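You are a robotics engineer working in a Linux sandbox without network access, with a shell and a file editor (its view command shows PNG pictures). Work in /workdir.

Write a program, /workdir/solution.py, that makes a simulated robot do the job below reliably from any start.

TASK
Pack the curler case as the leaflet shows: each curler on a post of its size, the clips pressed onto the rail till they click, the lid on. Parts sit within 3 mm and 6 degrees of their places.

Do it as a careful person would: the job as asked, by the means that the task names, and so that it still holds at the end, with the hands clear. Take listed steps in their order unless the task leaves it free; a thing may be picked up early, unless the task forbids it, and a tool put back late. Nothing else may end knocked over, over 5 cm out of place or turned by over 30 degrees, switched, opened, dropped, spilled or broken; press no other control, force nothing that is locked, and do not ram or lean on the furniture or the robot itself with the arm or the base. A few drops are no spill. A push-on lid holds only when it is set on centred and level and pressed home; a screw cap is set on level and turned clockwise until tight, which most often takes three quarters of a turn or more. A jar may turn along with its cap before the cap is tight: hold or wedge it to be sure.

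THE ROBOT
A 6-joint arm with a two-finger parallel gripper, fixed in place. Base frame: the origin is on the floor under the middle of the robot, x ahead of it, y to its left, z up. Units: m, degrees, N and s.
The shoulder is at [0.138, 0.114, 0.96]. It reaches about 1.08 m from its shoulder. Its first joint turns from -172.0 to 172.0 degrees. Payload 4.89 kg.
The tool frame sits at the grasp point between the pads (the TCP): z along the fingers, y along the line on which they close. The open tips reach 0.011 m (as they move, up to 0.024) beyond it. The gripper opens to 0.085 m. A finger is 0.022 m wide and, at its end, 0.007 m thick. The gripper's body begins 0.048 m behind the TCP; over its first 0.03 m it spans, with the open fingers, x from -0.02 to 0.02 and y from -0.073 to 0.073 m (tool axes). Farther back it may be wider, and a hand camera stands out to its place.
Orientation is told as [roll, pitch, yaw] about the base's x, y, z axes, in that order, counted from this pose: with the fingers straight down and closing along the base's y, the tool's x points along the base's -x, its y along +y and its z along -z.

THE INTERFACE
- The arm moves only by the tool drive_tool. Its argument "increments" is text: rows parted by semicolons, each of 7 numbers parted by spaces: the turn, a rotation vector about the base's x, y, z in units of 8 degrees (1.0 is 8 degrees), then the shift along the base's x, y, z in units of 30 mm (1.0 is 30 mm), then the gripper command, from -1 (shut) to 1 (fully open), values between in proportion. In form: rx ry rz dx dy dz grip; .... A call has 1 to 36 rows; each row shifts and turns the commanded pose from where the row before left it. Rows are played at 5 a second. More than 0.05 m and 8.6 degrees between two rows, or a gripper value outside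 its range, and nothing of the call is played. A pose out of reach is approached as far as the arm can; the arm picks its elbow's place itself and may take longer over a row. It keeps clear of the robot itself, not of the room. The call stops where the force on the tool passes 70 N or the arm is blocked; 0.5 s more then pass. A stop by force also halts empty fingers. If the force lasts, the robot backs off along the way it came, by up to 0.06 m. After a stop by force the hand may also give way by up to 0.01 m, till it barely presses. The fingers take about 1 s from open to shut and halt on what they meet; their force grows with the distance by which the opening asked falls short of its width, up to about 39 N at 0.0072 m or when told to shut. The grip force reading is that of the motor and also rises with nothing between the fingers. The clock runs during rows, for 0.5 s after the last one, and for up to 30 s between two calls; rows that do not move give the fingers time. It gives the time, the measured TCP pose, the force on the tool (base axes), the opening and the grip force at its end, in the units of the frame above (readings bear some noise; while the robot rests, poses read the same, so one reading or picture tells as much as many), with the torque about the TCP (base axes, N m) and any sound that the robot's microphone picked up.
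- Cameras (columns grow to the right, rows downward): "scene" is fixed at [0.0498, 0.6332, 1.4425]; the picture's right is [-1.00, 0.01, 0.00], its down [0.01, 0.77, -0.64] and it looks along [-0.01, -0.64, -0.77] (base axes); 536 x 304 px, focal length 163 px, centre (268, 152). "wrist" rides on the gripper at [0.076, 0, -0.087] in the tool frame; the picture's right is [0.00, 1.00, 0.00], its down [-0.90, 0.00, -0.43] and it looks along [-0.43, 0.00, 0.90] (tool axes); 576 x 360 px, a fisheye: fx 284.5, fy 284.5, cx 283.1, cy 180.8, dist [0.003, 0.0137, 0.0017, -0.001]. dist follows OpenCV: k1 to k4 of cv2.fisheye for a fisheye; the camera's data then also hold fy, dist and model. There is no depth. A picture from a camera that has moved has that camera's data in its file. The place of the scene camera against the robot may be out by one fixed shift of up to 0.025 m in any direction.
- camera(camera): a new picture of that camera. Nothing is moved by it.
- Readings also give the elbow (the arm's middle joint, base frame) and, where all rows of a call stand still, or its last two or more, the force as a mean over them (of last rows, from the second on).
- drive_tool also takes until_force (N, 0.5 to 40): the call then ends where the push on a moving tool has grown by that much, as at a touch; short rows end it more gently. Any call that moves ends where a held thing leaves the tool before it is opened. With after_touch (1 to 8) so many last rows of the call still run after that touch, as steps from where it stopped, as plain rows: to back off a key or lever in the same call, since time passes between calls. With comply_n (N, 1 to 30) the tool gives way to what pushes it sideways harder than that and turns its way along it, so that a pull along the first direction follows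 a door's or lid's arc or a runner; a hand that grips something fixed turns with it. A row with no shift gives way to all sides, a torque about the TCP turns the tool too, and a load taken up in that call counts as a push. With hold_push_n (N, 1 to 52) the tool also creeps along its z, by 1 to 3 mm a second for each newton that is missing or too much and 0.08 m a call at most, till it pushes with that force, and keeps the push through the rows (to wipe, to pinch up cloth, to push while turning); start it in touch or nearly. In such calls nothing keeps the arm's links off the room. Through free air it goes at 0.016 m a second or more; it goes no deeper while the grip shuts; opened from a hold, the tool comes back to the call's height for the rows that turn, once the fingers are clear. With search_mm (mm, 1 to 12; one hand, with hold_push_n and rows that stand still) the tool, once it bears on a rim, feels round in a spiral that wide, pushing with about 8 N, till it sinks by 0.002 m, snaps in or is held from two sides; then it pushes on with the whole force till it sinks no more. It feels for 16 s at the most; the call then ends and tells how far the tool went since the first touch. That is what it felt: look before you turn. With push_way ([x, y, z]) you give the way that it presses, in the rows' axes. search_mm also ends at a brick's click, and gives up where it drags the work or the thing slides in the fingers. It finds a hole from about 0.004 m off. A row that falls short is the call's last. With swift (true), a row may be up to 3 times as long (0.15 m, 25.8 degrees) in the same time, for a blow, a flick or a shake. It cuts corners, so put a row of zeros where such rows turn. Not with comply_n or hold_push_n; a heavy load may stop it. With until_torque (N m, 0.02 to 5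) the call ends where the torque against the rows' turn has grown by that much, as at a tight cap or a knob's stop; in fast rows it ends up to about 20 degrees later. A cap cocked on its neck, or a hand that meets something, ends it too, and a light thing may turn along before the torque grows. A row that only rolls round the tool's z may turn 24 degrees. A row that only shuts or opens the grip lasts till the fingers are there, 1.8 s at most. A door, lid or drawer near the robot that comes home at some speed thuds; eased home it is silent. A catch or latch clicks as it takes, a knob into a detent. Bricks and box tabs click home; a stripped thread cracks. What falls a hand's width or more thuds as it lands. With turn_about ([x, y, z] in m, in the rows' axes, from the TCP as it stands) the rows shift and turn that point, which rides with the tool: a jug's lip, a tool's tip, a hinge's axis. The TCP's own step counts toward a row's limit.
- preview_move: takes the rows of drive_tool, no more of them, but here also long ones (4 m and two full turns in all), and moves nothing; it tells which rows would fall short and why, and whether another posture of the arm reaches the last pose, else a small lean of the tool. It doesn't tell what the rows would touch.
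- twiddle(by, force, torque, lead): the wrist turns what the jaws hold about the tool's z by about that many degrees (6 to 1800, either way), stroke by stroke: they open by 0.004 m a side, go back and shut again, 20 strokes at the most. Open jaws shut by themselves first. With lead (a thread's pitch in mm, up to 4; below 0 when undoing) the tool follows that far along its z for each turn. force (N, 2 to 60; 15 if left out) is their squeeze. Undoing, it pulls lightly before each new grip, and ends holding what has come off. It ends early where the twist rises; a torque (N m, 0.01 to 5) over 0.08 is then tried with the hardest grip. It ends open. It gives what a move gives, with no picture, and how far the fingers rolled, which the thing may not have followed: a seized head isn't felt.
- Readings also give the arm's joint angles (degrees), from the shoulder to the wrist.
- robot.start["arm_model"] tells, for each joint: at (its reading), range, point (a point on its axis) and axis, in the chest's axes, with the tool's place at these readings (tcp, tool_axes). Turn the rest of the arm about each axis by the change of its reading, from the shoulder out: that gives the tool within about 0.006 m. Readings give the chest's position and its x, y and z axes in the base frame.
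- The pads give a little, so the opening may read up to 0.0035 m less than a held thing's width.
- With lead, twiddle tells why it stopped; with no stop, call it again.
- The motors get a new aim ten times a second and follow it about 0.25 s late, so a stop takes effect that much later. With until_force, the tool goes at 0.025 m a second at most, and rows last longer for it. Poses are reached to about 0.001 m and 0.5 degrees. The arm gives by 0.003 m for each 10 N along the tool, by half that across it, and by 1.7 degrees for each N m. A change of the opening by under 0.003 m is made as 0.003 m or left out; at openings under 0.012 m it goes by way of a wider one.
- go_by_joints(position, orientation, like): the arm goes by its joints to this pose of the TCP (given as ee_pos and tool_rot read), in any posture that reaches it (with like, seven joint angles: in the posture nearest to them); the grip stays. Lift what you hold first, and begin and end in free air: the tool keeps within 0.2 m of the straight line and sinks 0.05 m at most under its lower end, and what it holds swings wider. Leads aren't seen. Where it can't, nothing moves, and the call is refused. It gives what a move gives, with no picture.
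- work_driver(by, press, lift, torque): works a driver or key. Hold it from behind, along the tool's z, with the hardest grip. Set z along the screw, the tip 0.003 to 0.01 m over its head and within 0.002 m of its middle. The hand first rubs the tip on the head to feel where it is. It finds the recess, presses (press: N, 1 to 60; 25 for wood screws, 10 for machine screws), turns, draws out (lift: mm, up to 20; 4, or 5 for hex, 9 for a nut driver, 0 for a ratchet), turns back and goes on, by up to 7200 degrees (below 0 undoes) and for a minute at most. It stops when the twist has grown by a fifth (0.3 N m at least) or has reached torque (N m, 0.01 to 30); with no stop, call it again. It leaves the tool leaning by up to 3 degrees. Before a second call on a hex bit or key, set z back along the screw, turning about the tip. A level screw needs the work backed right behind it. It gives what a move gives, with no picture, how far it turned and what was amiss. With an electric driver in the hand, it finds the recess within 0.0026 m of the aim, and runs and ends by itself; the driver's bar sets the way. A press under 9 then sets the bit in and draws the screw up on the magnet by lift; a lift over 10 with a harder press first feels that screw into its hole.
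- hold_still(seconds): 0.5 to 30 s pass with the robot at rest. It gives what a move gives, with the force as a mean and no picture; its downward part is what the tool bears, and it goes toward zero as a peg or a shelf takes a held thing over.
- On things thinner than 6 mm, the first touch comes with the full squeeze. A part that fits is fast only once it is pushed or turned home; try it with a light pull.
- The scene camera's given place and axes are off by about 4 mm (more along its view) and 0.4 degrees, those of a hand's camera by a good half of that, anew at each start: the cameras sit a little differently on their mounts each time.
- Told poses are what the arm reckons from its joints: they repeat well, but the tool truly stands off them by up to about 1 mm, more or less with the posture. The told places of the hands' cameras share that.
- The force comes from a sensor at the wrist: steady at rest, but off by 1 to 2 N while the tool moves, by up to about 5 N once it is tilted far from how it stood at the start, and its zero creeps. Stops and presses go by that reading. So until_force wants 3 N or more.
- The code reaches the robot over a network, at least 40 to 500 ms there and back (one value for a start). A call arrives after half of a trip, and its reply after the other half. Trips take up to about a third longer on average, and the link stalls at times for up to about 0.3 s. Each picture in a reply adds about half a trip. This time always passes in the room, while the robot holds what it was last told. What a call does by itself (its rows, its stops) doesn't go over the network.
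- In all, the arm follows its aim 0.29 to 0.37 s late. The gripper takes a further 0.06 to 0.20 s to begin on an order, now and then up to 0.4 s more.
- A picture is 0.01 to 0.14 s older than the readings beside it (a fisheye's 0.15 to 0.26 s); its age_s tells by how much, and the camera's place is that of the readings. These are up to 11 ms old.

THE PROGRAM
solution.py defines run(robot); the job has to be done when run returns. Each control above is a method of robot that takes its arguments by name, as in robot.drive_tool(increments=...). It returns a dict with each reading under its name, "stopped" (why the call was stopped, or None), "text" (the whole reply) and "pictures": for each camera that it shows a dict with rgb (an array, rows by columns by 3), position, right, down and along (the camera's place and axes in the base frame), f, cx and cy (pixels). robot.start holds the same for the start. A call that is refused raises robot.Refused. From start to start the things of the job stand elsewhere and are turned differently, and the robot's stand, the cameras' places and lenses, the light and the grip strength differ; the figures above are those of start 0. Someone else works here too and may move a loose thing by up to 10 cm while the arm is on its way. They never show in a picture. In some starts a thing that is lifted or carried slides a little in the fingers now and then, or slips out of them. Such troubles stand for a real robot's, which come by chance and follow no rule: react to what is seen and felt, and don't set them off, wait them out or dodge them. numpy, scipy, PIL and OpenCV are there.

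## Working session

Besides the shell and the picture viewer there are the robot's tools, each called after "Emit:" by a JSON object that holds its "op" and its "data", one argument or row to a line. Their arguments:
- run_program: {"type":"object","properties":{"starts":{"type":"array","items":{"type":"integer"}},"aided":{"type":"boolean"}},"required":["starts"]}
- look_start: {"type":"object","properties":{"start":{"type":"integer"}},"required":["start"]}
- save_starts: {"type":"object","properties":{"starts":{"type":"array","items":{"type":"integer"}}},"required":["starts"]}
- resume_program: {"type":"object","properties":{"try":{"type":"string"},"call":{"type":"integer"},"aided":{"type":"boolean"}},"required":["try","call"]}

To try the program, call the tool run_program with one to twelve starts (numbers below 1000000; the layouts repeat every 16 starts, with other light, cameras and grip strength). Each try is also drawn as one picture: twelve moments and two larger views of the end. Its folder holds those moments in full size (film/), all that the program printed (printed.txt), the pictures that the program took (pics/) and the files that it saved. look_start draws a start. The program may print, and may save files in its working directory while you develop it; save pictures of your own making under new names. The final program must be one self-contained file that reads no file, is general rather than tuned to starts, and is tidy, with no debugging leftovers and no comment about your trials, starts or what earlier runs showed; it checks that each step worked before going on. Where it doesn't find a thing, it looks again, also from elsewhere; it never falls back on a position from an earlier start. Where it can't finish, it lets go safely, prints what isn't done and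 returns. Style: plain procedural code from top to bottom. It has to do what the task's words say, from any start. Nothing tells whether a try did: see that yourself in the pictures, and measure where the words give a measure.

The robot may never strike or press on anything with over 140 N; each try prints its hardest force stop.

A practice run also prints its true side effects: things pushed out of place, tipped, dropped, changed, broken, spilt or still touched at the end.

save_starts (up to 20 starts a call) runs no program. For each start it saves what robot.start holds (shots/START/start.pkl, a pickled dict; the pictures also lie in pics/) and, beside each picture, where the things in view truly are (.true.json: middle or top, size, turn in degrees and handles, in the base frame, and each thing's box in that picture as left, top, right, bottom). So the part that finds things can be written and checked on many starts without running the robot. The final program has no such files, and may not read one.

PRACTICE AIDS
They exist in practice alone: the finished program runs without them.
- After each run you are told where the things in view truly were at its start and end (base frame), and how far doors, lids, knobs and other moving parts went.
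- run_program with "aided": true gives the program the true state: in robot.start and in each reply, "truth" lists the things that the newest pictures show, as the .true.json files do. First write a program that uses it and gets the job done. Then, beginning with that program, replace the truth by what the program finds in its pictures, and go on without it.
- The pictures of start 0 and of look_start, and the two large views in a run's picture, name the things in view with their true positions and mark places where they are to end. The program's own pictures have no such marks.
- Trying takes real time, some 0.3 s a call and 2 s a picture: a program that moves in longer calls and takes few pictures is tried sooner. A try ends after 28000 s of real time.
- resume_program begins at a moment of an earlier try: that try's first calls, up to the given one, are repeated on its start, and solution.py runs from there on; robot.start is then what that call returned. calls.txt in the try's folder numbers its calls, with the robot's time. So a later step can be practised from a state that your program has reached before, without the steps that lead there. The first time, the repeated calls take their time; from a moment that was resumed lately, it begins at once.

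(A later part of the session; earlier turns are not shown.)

View /workdir/v/m0.png

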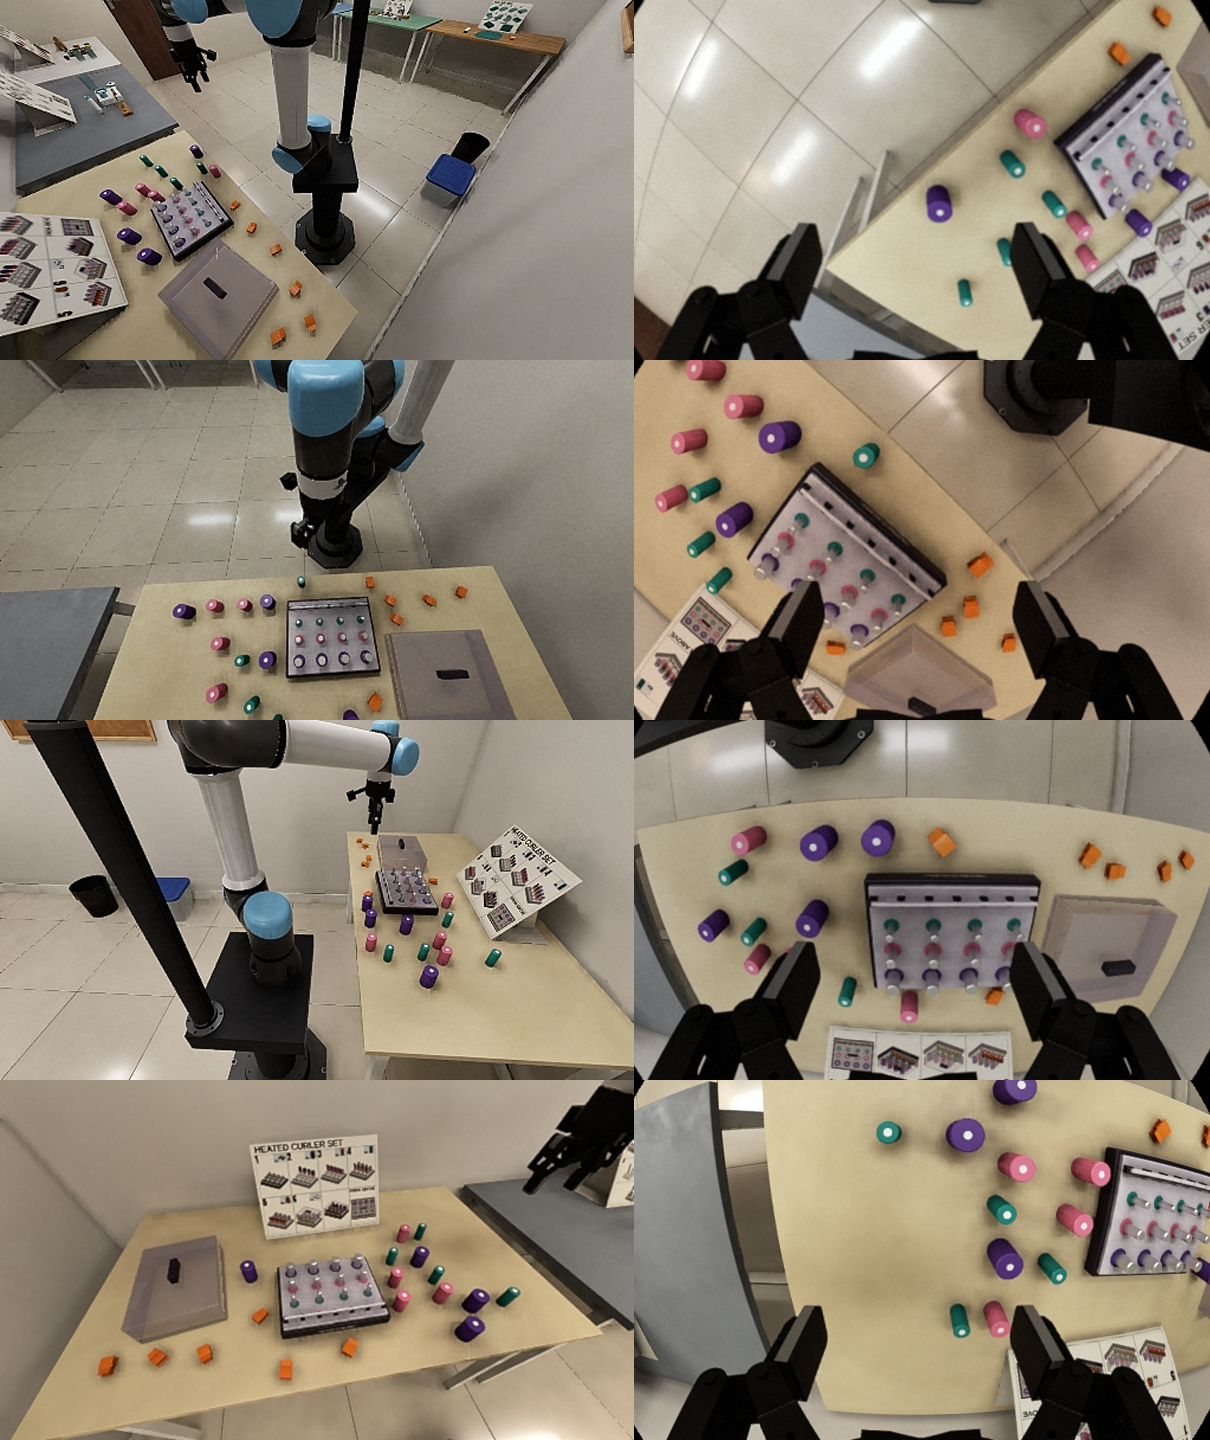

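View /workdir/v/m1.png

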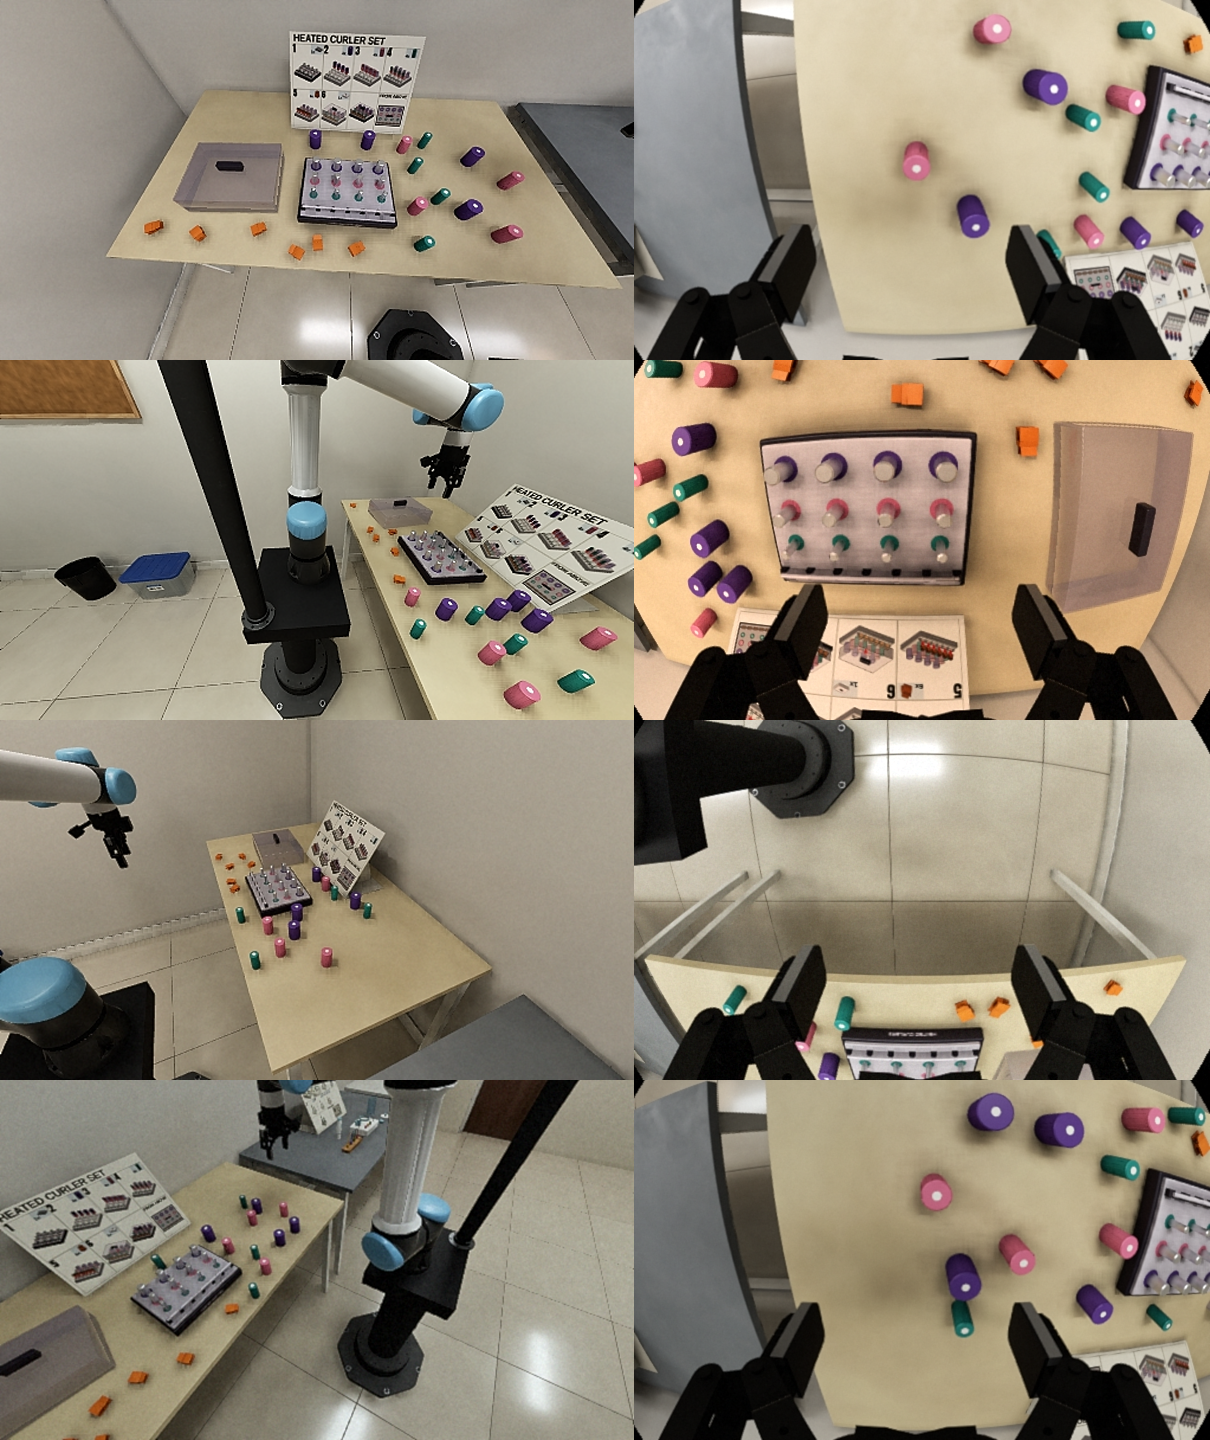

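View /workdir/v/m2.png

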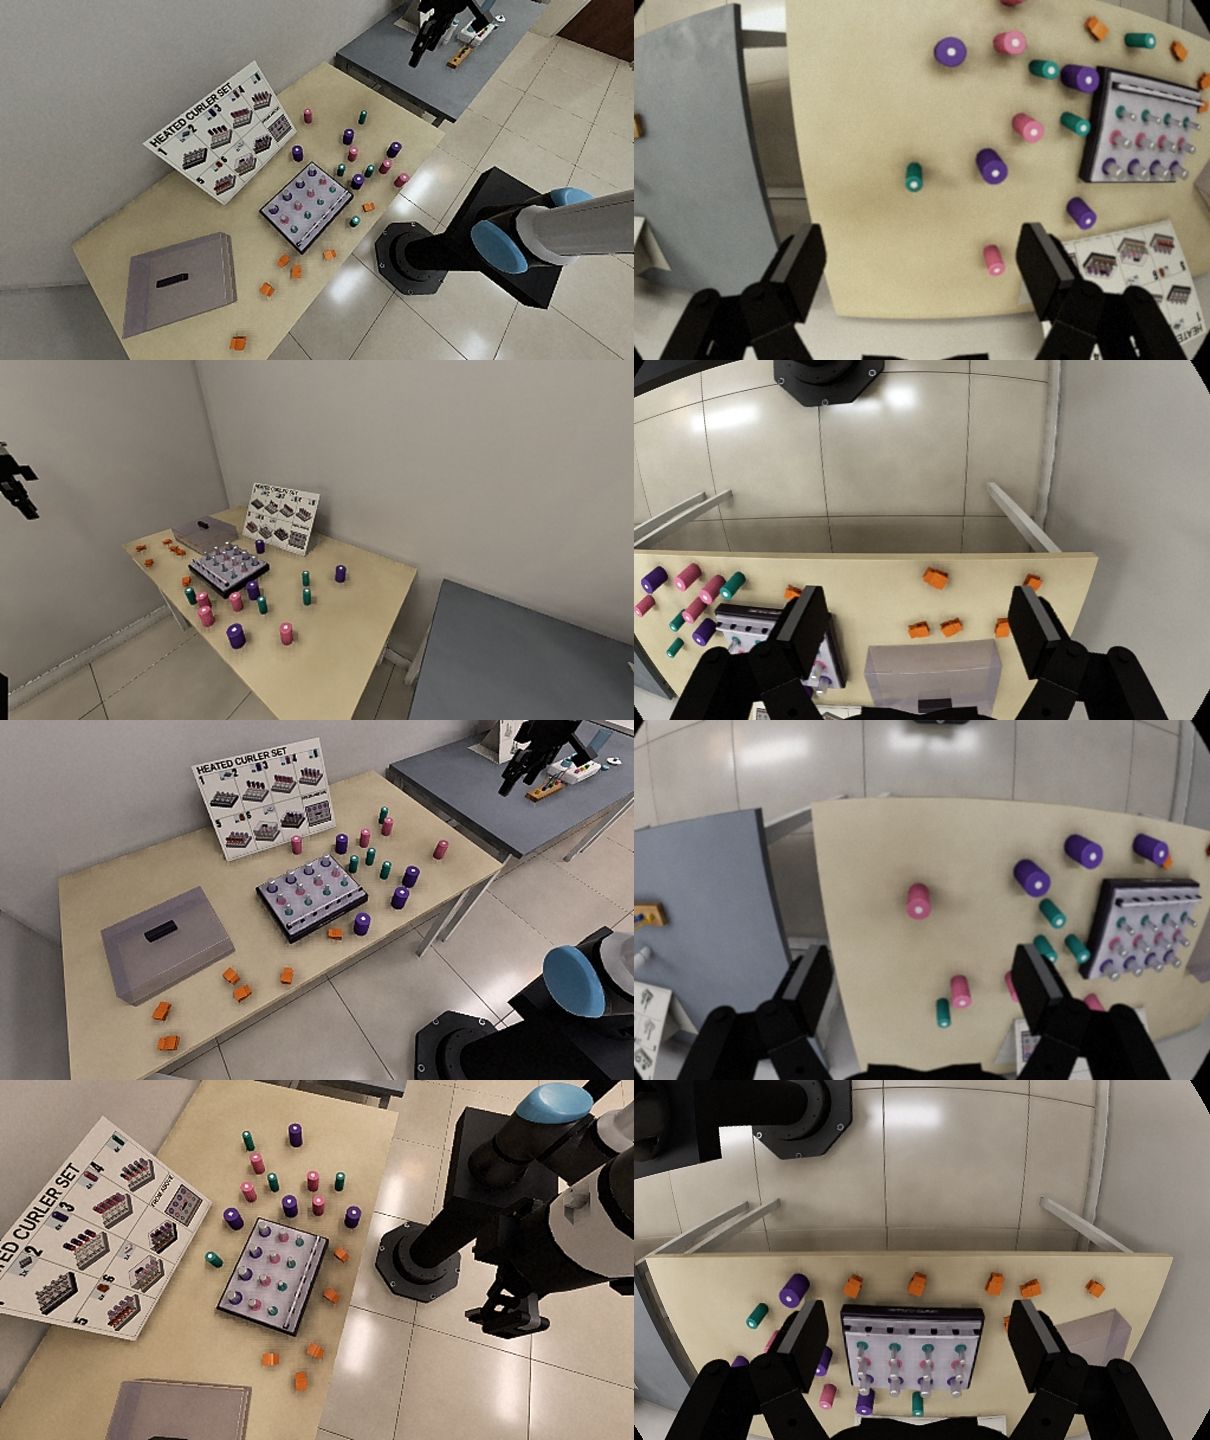

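View /workdir/v/m3.png

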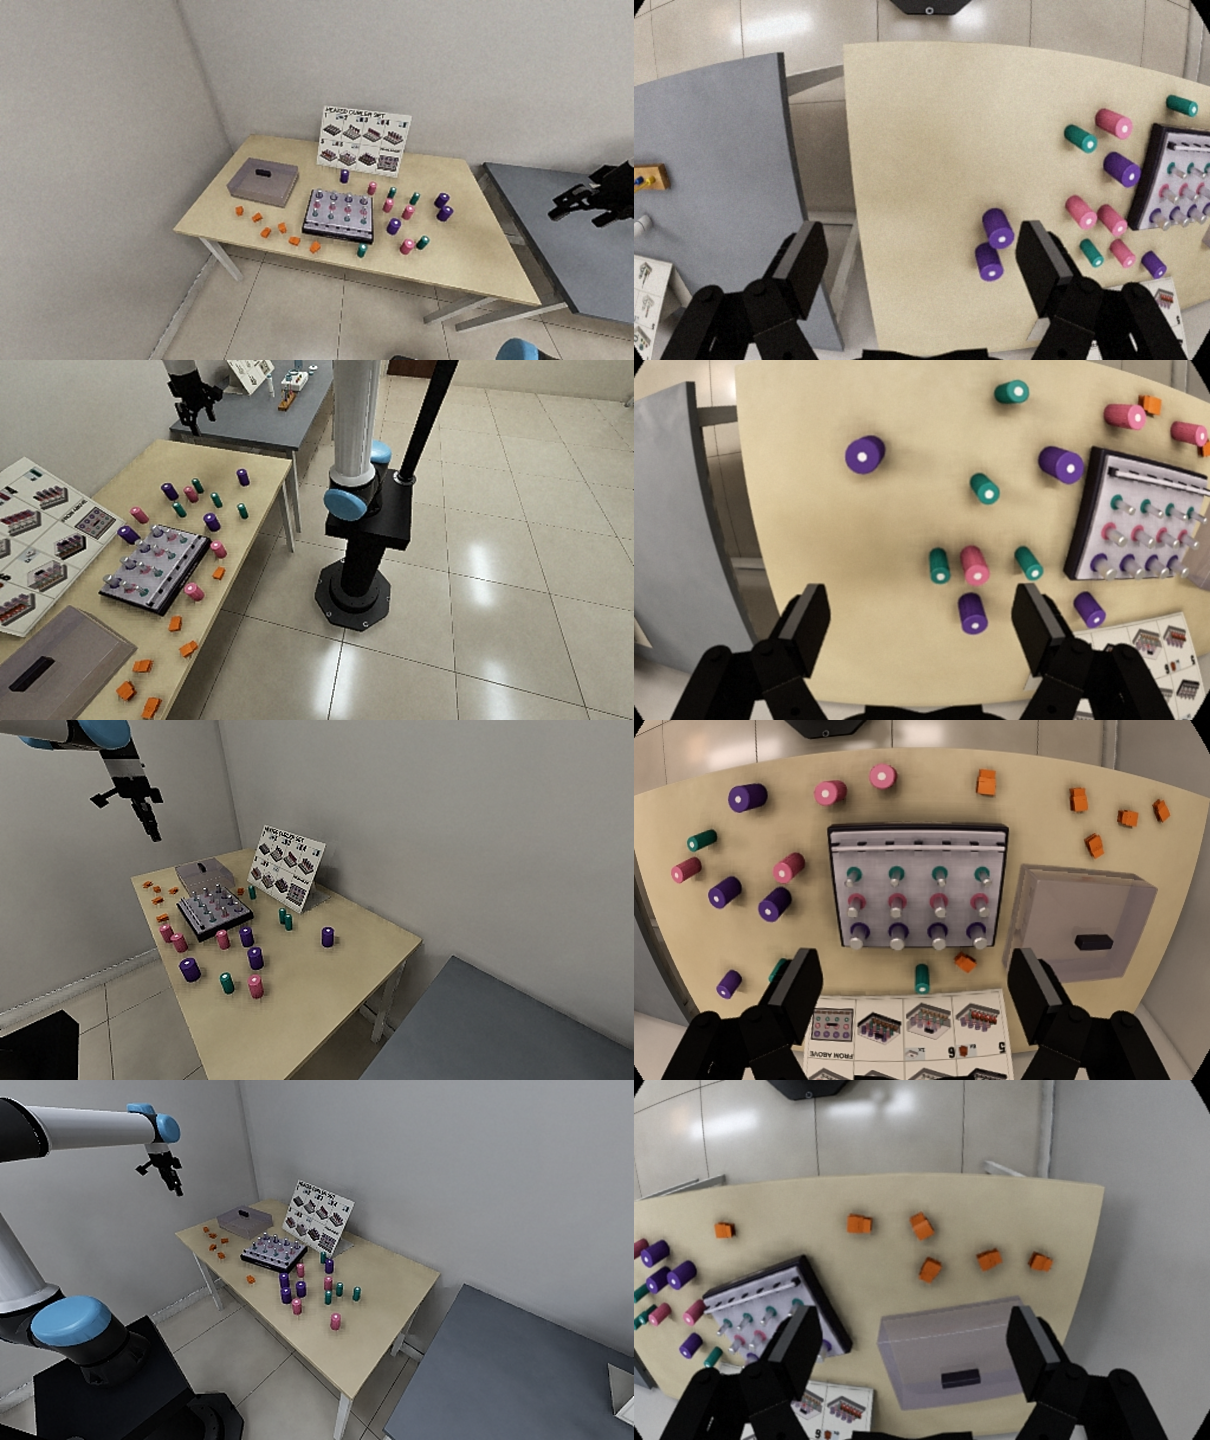

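```bash
cd /workdir; cat > lib0.py <<'E'
import numpy as np, cv2, pickle, time
from scipy.spatial.transform import Rotation as Rot
R0=np.diag([-1.,1.,-1.])
CAM=np.array([0.076,0,-0.087])
S={}
def rot_of(r): return Rot.from_euler('xyz',r['tool_rot'],degrees=True).as_matrix()@R0
def rpy(a,b,c): return Rot.from_euler('xyz',[a,b,c],degrees=True).as_matrix()@R0
def init(robot):
    S['robot']=robot; S['r']=robot.start; S['grip']=1.0; S['pics']=[]
def pose(): return np.array(S['r']['ee_pos']),rot_of(S['r'])
def rows_to(p0,Ra,p1,Rb,grip,step=0.045,ang=8.0):
    rv=Rot.from_matrix(Rb@Ra.T).as_rotvec(degrees=True); d=np.array(p1)-p0
    n=max(1,int(np.ceil(np.linalg.norm(d)/step)),int(np.ceil(np.linalg.norm(rv)/ang)))
    return [list(rv/n/8)+list(d/n/0.03)+[grip]]*n
def txt(rows): return '; '.join(' '.join('%.5f'%v for v in r) for r in rows)
def play(rows,**k):
    for i in range(0,len(rows),36):
        t=time.time()
        S['r']=S['robot'].drive_tool(increments=txt(rows[i:i+36]),**k)
        if S['r']['stopped']: print('STOP',S['r']['stopped']); break
    return S['r']
def move(p,R=None,grip=None,step=0.045,ang=8.0,settle=1,**k):
    p0,Ra=pose()
    if grip is not None: S['grip']=grip
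    if R is None: R=Ra
    return play(rows_to(p0,Ra,p,R,S['grip'],step,ang)+[[0]*6+[S['grip']]]*settle,**k)
def snap(tag):
    r=S['robot'].camera(camera='wrist'); p=dict(r['pictures']['wrist']); p['tag']=tag
    p['ee_pos']=S['r']['ee_pos']; p['tool_rot']=S['r']['tool_rot']; p['truth']=r.get('truth')
    S['pics'].append(p); cv2.imwrite('x_%s.png'%tag,p['rgb'][:,:,::-1]); return p
def view(target,dist,R):
    along=R@np.array([-0.43,0,0.903]); c=np.array(target)-along*dist
    return c-R@CAM
def dump(): pickle.dump(S['pics'],open('pics.pkl','wb'))
E
cat > e1.py <<'E'
def run(robot):
    init(robot)
    print([a for a in dir(robot) if not a.startswith('_')])
    T=robot.start['truth']; print(T)
    t=time.time()
    r=move([0.55,0.4,1.1],rpy(0,0,0)); print(time.time()-t,r['text'],list(r.keys()),list(r['pictures'].keys()))
    snap('over')
    R=rpy(0,-25,0)
    move([0.72,0.4,1.0],R); snap('leaf0')
    move([0.76,0.48,0.98],R); snap('leaf1')
    move([0.76,0.32,0.98],R); snap('leaf2')
    move([0.72,0.48,0.93],R); snap('leaf3')
    move([0.72,0.32,0.93],R); snap('leaf4')
    move([0.6,0.4,1.0],rpy(0,0,0))
    R=rpy(0,25,0)
    move(view([0.56,0.4,0.78],0.25,R),R); snap('case0')
    R=rpy(0,0,0)
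    move(view([0.51,0.4,0.78],0.18,R),R); snap('case1')
    R=rpy(0,-35,0)
    move(view([0.51,0.4,0.80],0.20,R),R); snap('case2')
    move([0.5,0.4,0.95],rpy(0,0,0))
    R=rpy(0,0,90)
    move(view([0.51,0.4,0.78],0.20,R),R); snap('case3')
    move(view([0.51,0.28,0.78],0.20,R),R); snap('case4')
    c=np.array([0.469,0.712,0.748])
    for yaw in (113,68,23,-22,-67,-112):
        R=rpy(0,0,yaw)
        move(c+[0,0,0.15],R)
        move(c+[0,0,0.04],R); r=snap('clip%d'%yaw); print(S['r']['text']); print(r['truth'])
        move(c+[0,0,0.15],R)
    dump()
E
cat lib0.py e1.py > solution.py
```

```text
(no output)
```

Emit:
{"op": "run_program", "data": {
  "starts": [3],
  "aided": true
}}

```text
start 3: the program ran to its end; ended at 61 s after 48 calls; force stops 0; side effects: none; picture: runs/003_start3/film.png
truly, at the start (base frame, m): curler case middle [0.58, 0.4, 0.781], turned -90.0 degrees; large curler middle [0.415, 0.095, 0.77], turned 90.0 degrees; large curler middle [0.683, 0.616, 0.77], turned 118.0 degrees; large curler middle [0.482, 0.032, 0.77], turned -127.0 degrees; large curler middle [0.653, 0.101, 0.77], turned -128.0 degrees; medium curler middle [0.589, 0.206, 0.77], turned 68.0 degrees; medium curler middle [0.763, 0.105, 0.77], turned 31.0 degrees; medium curler middle [0.519, 0.103, 0.77], turned 149.0 degrees; medium curler middle [0.514, 0.221, 0.77], turned 163.0 degrees; small curler middle [0.764, 0.043, 0.77], turned -83.0 degrees; small curler middle [0.48, -0.06, 0.77], turned -98.0 degrees; small curler middle [0.579, 0.087, 0.77], turned -131.0 degrees; small curler middle [0.67, 0.183, 0.77], turned -101.0 degrees; curler case lid middle [0.668, 0.793, 0.791], turned 9.0 degrees; curler clip middle [0.469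, 0.712, 0.748], turned -67.0 degrees; curler clip middle [0.478, 0.922, 0.748], turned -82.0 degrees
truly, at the end (base frame, m): curler case middle [0.58, 0.4, 0.781], turned -90.0 degrees; large curler middle [0.415, 0.095, 0.77], turned 90.0 degrees; large curler middle [0.683, 0.616, 0.77], turned 118.0 degrees; large curler middle [0.482, 0.032, 0.77], turned -127.0 degrees; large curler middle [0.653, 0.101, 0.77], turned -128.0 degrees; medium curler middle [0.589, 0.206, 0.77], turned 68.0 degrees; medium curler middle [0.519, 0.103, 0.77], turned 149.0 degrees; medium curler middle [0.514, 0.221, 0.77], turned 163.0 degrees; small curler middle [0.48, -0.06, 0.77], turned -98.0 degrees; small curler middle [0.579, 0.087, 0.77], turned -131.0 degrees; small curler middle [0.67, 0.183, 0.77], turned -101.0 degrees; curler case lid middle [0.668, 0.793, 0.791], turned 9.0 degrees; curler clip middle [0.469, 0.712, 0.748], turned -67.0 degrees; curler clip middle [0.478, 0.922, 0.748], turned -82.0 degrees; curler clip middle [0.547, 0.587, 0.748], turned 43.0 degrees; curler clip middle [0.405, 0.53, 0.748], turned 80.0 degrees
ngles: [50.7, 56.5, 0.0, 58.3, 114.7, 90.0, 162.6]
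elbow: [0.279, 0.2789, 1.1939]
joints allow a turn about the tool's z of: [10.0, -330.0]
chest position: [0.0001, -0.0, 0.96]
chest axes: [[1.0, 0.0, 0.0], [0.0, 1.0, 0.0], [0.0, 0.0, 1.0]]
[{'name': 'curler case', 'centre': [0.58, 0.4, 0.781], 'size': [0.272, 0.212, 0.082], 'yaw': -90.0, 'tilt': 0, 'foot_top_z': [0.74, 0.822]}, {'name': 'large curler', 'centre': [0.415, 0.095, 0.77], 'size': [0.041, 0.041, 0.06], 'yaw': 90.0, 'tilt': 0, 'foot_top_z': [0.74, 0.8]}, {'name': 'large curler', 'centre': [0.683, 0.616, 0.77], 'size': [0.041, 0.041, 0.06], 'yaw': 118.0, 'tilt': 0, 'foot_top_z': [0.74, 0.8]}, {'name': 'large curler', 'centre': [0.482, 0.032, 0.77], 'size': [0.041, 0.041, 0.06], 'yaw': -127.0, 'tilt': 0, 'foot_top_z': [0.74, 0.8]}, {'name': 'large curler', 'centre': [0.653, 0.101, 0.77], 'size': [0.041, 0.041, 0.06], 'yaw': -128.0, 'tilt': 0, 'foot_top_z': [0.74, 0.8]}, {'name': 'medium curler', 'centre': [0.589, 0.206, 0.77], 'size': [0.034, 0.034, 0.06], 'yaw': 68.0, 'tilt': 0, 'foot_top_z': [0.74, 0.8]}, {'name': 'medium curler', 'centre': [0.763, 0.105, 0.77], 'size': [0.034, 0.034, 0.06], 'yaw': 31.0, 'tilt': 0, 'foot_top_z': [0.74, 0.8]}, {'name': 'medium curler', 'centre': [0.519, 0.103, 0.77], 'size': [0.034, 0.034, 0.06], 'yaw': 149.0, 'tilt': 0, 'foot_top_z': [0.74, 0.8]}, {'name': 'medium curler', 'centre': [0.514, 0.221, 0.77], 'size': [0.034, 0.034, 0.06], 'yaw': 163.0, 'tilt': 0, 'foot_top_z': [0.74, 0.8]}, {'name': 'small curler', 'centre': [0.764, 0.043, 0.77], 'size': [0.027, 0.027, 0.06], 'yaw': -83.0, 'tilt': 0, 'foot_top_z': [0.74, 0.8]}, {'name': 'small curler', 'centre': [0.48, -0.06, 0.77], 'size': [0.027, 0.027, 0.06], 'yaw': -98.0, 'tilt': 0, 'foot_top_z': [0.74, 0.8]}, {'name': 'small curler', 'centre': [0.579, 0.087, 0.77], 'size': [0.027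, 0.027, 0.06], 'yaw': -131.0, 'tilt': 0, 'foot_top_z': [0.74, 0.8]}, {'name': 'small curler', 'centre': [0.67, 0.183, 0.77], 'size': [0.027, 0.027, 0.06], 'yaw': -101.0, 'tilt': 0, 'foot_top_z': [0.74, 0.8]}, {'name': 'curler case lid', 'centre': [0.668, 0.793, 0.791], 'size': [0.264, 0.204, 0.102], 'yaw': 9.0, 'tilt': 0, 'foot_top_z': [0.74, 0.842]}, {'name': 'curler clip', 'centre': [0.469, 0.712, 0.748], 'size': [0.026, 0.017, 0.037], 'yaw': -67.0, 'tilt': 91, 'foot_top_z': [0.739, 0.757]}, {'name': 'curler clip', 'centre': [0.478, 0.922, 0.748], 'size': [0.026, 0.017, 0.037], 'yaw': -82.0, 'tilt': 91, 'foot_top_z': [0.739, 0.757]}]
```

```bash
cd /workdir; ls runs/003_start3 runs/003_start3/*/ | head -120; cut -c1-600 runs/003_start3/printed.txt | head -40; cat runs/003_start3/calls.txt | cut -c1-200 | head -20
```

```text
runs/003_start3:
calls.txt
film
film.png
pics
pics.pkl
printed.txt
solution.py
x_case0.png
x_case1.png
x_case2.png
x_case3.png
x_case4.png
x_clip-112.png
x_clip-22.png
x_clip-67.png
x_clip113.png
x_clip23.png
x_clip68.png
x_leaf0.png
x_leaf1.png
x_leaf2.png
x_leaf3.png
x_leaf4.png
x_over.png

runs/003_start3/film/:
00_0s.png
01_5s.png
02_11s.png
03_16s.png
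04_23s.png
05_28s.png
06_40s.png
07_45s.png
08_50s.png
09_56s.png
10_61s.png
11_61s.png

runs/003_start3/pics/:
000_scene.json
000_scene.png
000_wrist.json
000_wrist.png
002_wrist.json
002_wrist.png
005_wrist.json
005_wrist.png
007_wrist.json
007_wrist.png
009_wrist.json
009_wrist.png
012_wrist.json
012_wrist.png
014_wrist.json
014_wrist.png
018_wrist.json
018_wrist.png
020_wrist.json
020_wrist.png
022_wrist.json
022_wrist.png
026_wrist.json
026_wrist.png
029_wrist.json
029_wrist.png
032_wrist.json
032_wrist.png
037_wrist.json
037_wrist.png
042_wrist.json
042_wrist.png
047_wrist.json
047_wrist.png
052_wrist.json
052_wrist.png
057_wrist.json
057_wrist.png
['Refused', 'start']
[{'name': 'curler case', 'centre': [0.58, 0.4, 0.781], 'size': [0.272, 0.212, 0.082], 'yaw': -90.0, 'tilt': 0, 'foot_top_z': [0.74, 0.822]}, {'name': 'large curler', 'centre': [0.415, 0.095, 0.77], 'size': [0.041, 0.041, 0.06], 'yaw': 90.0, 'tilt': 0, 'foot_top_z': [0.74, 0.8]}, {'name': 'large curler', 'centre': [0.683, 0.616, 0.77], 'size': [0.041, 0.041, 0.06], 'yaw': 118.0, 'tilt': 0, 'foot_top_z': [0.74, 0.8]}, {'name': 'large curler', 'centre': [0.482, 0.032, 0.77], 'size': [0.041, 0.041, 0.06], 'yaw': -127.0, 'tilt': 0, 'foot_top_z': [0.74, 0.8]}, {'name': 'large curler', 'centre': [0.6
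0.8766562938690186 time_s: 2.9
ee_pos: [0.5497, 0.4005, 1.0996]
tool_rot: [0.0, 0.0, 0.0]
ft_force: [-0.2, -0.5, 0.3]
torque: [0.08, -0.02, 0.02]
finger_gap: 0.0852
finger_force: 0.1
joint angles: [27.1, 17.4, 0.0, 76.1, 93.4, 90.0, 27.1]
elbow: [0.1701, 0.064, 1.3659]
joints allow a turn about the tool's z of: [140.0, -200.0]
chest position: [0.0001, -0.0, 0.96]
chest axes: [[1.0, 0.0001, 0.0], [-0.0001, 1.0, 0.0], [0.0, 0.0, 1.0]] ['stopped', 'text', 'time_s', 'ee_pos', 'tool_rot', 'ft_force', 'torque', 'finger_gap', 'finger_force', 'joint angles', 'elbow', "joints allow a turn about the tool's z of", 'chest position', 'chest axes', 'truth', 'pictures'] []
time_s: 32.5
ee_pos: [0.4699, 0.712, 0.7885]
tool_rot: [0.2, 0.1, 112.8]
ft_force: [0.2, -0.5, -0.1]
torque: [0.08, 0.05, 0.01]
finger_gap: 0.0852
finger_force: 0.1
joint angles: [50.7, 56.6, 0.0, 57.9, 114.3, 90.0, -62.1]
elbow: [0.2789, 0.2791, 1.1941]
joints allow a turn about the tool's z of: [230.0, -110.0]
chest position: [0.0001, -0.0, 0.96]
chest axes: [[1.0, 0.0, 0.0], [0.0, 1.0, 0.0], [0.0, 0.0, 1.0]]
[{'name': 'curler case', 'centre': [0.58, 0.4, 0.781], 'size': [0.272, 0.212, 0.082], 'yaw': -90.0, 'tilt': 0, 'foot_top_z': [0.74, 0.822]}, {'name': 'large curler', 'centre': [0.415, 0.095, 0.77], 'size': [0.041, 0.041, 0.06], 'yaw': 90.0, 'tilt': 0, 'foot_top_z': [0.74, 0.8]}, {'name': 'large curler', 'centre': [0.683, 0.616, 0.77], 'size': [0.041, 0.041, 0.06], 'yaw': 118.0, 'tilt': 0, 'foot_top_z': [0.74, 0.8]}, {'name': 'large curler', 'centre': [0.482, 0.032, 0.77], 'size': [0.041, 0.041, 0.06], 'yaw': -127.0, 'tilt': 0, 'foot_top_z': [0.74, 0.8]}, {'name': 'large curler', 'centre': [0.6
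time_s: 37.9
ee_pos: [0.4684, 0.7121, 0.7881]
tool_rot: [0.0, 0.0, 68.1]
ft_force: [0.4, -0.5, 0.0]
torque: [0.08, 0.09, 0.01]
finger_gap: 0.0852
finger_force: 0.1
joint angles: [50.8, 56.5, 0.0, 58.4, 114.8, 90.0, -17.4]
elbow: [0.279, 0.2788, 1.195]
joints allow a turn about the tool's z of: [190.0, -150.0]
chest position: [0.0001, -0.0, 0.96]
chest axes: [[1.0, 0.0, 0.0], [0.0, 1.0, 0.0], [0.0, 0.0, 1.0]]
[{'name': 'curler case', 'centre': [0.58, 0.4, 0.781], 'size': [0.272, 0.212, 0.082], 'yaw': -90.0, 'tilt': 0, 'foot_top_z': [0.74, 0.822]}, {'name': 'large curler', 'centre': [0.415, 0.095, 0.77], 'size': [0.041, 0.041, 0.06], 'yaw': 90.0, 'tilt': 0, 'foot_top_z': [0.74, 0.8]}, {'name': 'large curler', 'centre': [0.683, 0.616, 0.77], 'size': [0.041, 0.041, 0.06], 'yaw': 118.0, 'tilt': 0, 'foot_top_z': [0.74, 0.8]}, {'name': 'large curler', 'centre': [0.482, 0.032, 0.77], 'size': [0.041, 0.041, 0.06], 'yaw': -127.0, 'tilt': 0, 'foot_top_z': [0.74, 0.8]}, {'name': 'large curler', 'centre': [0.6
1 2.9 s drive_tool
2 3.0 s camera
3 5.0 s drive_tool
4 5.2 s camera
5 6.8 s drive_tool
6 6.9 s camera
7 8.7 s drive_tool
8 8.9 s camera
9 10.7 s drive_tool
10 10.8 s camera
11 12.6 s drive_tool
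12 12.8 s camera
13 14.6 s drive_tool
14 16.3 s drive_tool
15 16.5 s camera
16 18.3 s drive_tool
17 18.4 s camera
18 20.4 s drive_tool
19 20.6 s camera
20 22.6 s drive_tool
```

View /workdir/runs/003_start3/film.png

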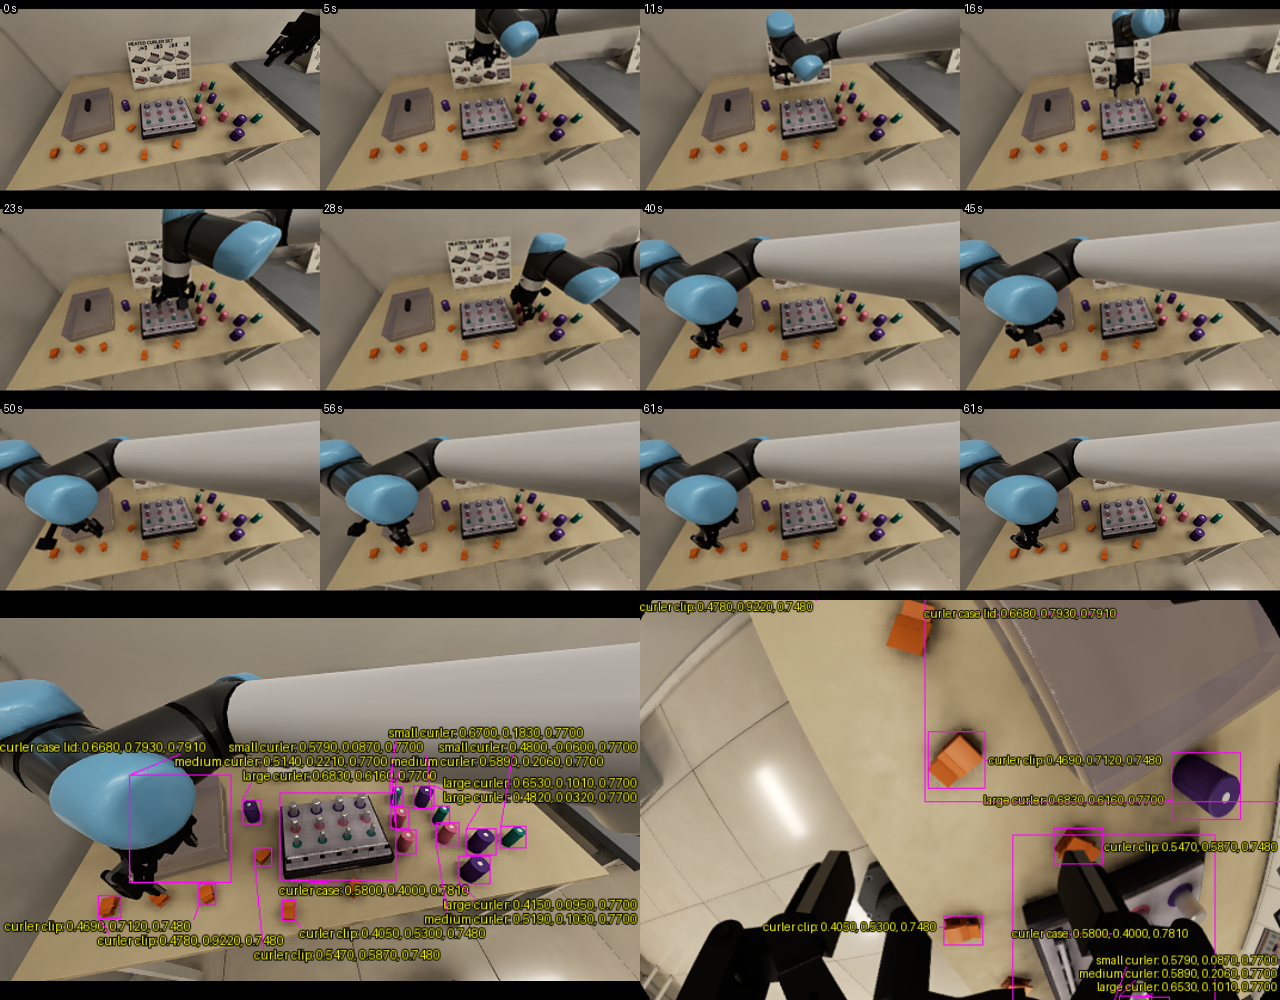

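```bash
cd /workdir; cat > tile.py <<'E'
import sys,cv2,numpy as np
# tile.py out cols scale [crop x0,y0,x1,y1|-] files...
out,cols,sc,crop=sys.argv[1],int(sys.argv[2]),float(sys.argv[3]),sys.argv[4]
ims=[]
for f in sys.argv[5:]:
    im=cv2.imread(f)
    if crop!='-':
        x0,y0,x1,y1=map(int,crop.split(',')); im=im[y0:y1,x0:x1]
    im=cv2.resize(im,None,fx=sc,fy=sc,interpolation=cv2.INTER_CUBIC)
    cv2.putText(im,f.split('/')[-1][:-4],(4,14),0,0.5,(0,255,255),1)
    ims.append(im)
h=max(i.shape[0] for i in ims); w=max(i.shape[1] for i in ims)
ims=[np.pad(i,((0,h-i.shape[0]),(0,w-i.shape[1]),(0,0))) for i in ims]
while len(ims)%cols: ims.append(np.zeros_like(ims[0]))
cv2.imwrite(out,np.vstack([np.hstack(ims[i:i+cols]) for i in range(0,len(ims),cols)]))
E
d=runs/003_start3; python3 - <<'E'
import cv2,numpy as np
d='runs/003_start3/'
ims=[cv2.resize(cv2.imread(d+'x_leaf%d.png'%i)[::-1,::-1],None,fx=1.4,fy=1.4,interpolation=cv2.INTER_CUBIC) for i in range(1,5)]
cv2.imwrite('v/a.png',np.vstack([np.hstack(ims[:2]),np.hstack(ims[2:])]))
E
python3 tile.py v/b.png 2 1.4 - $d/x_case*.png $d/x_over.png; python3 tile.py v/c.png 3 3 200,120,370,280 $d/x_clip113.png $d/x_clip68.png $d/x_clip23.png $d/x_clip-22.png $d/x_clip-67.png $d/x_clip-112.png
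```

```text
(no output)
```

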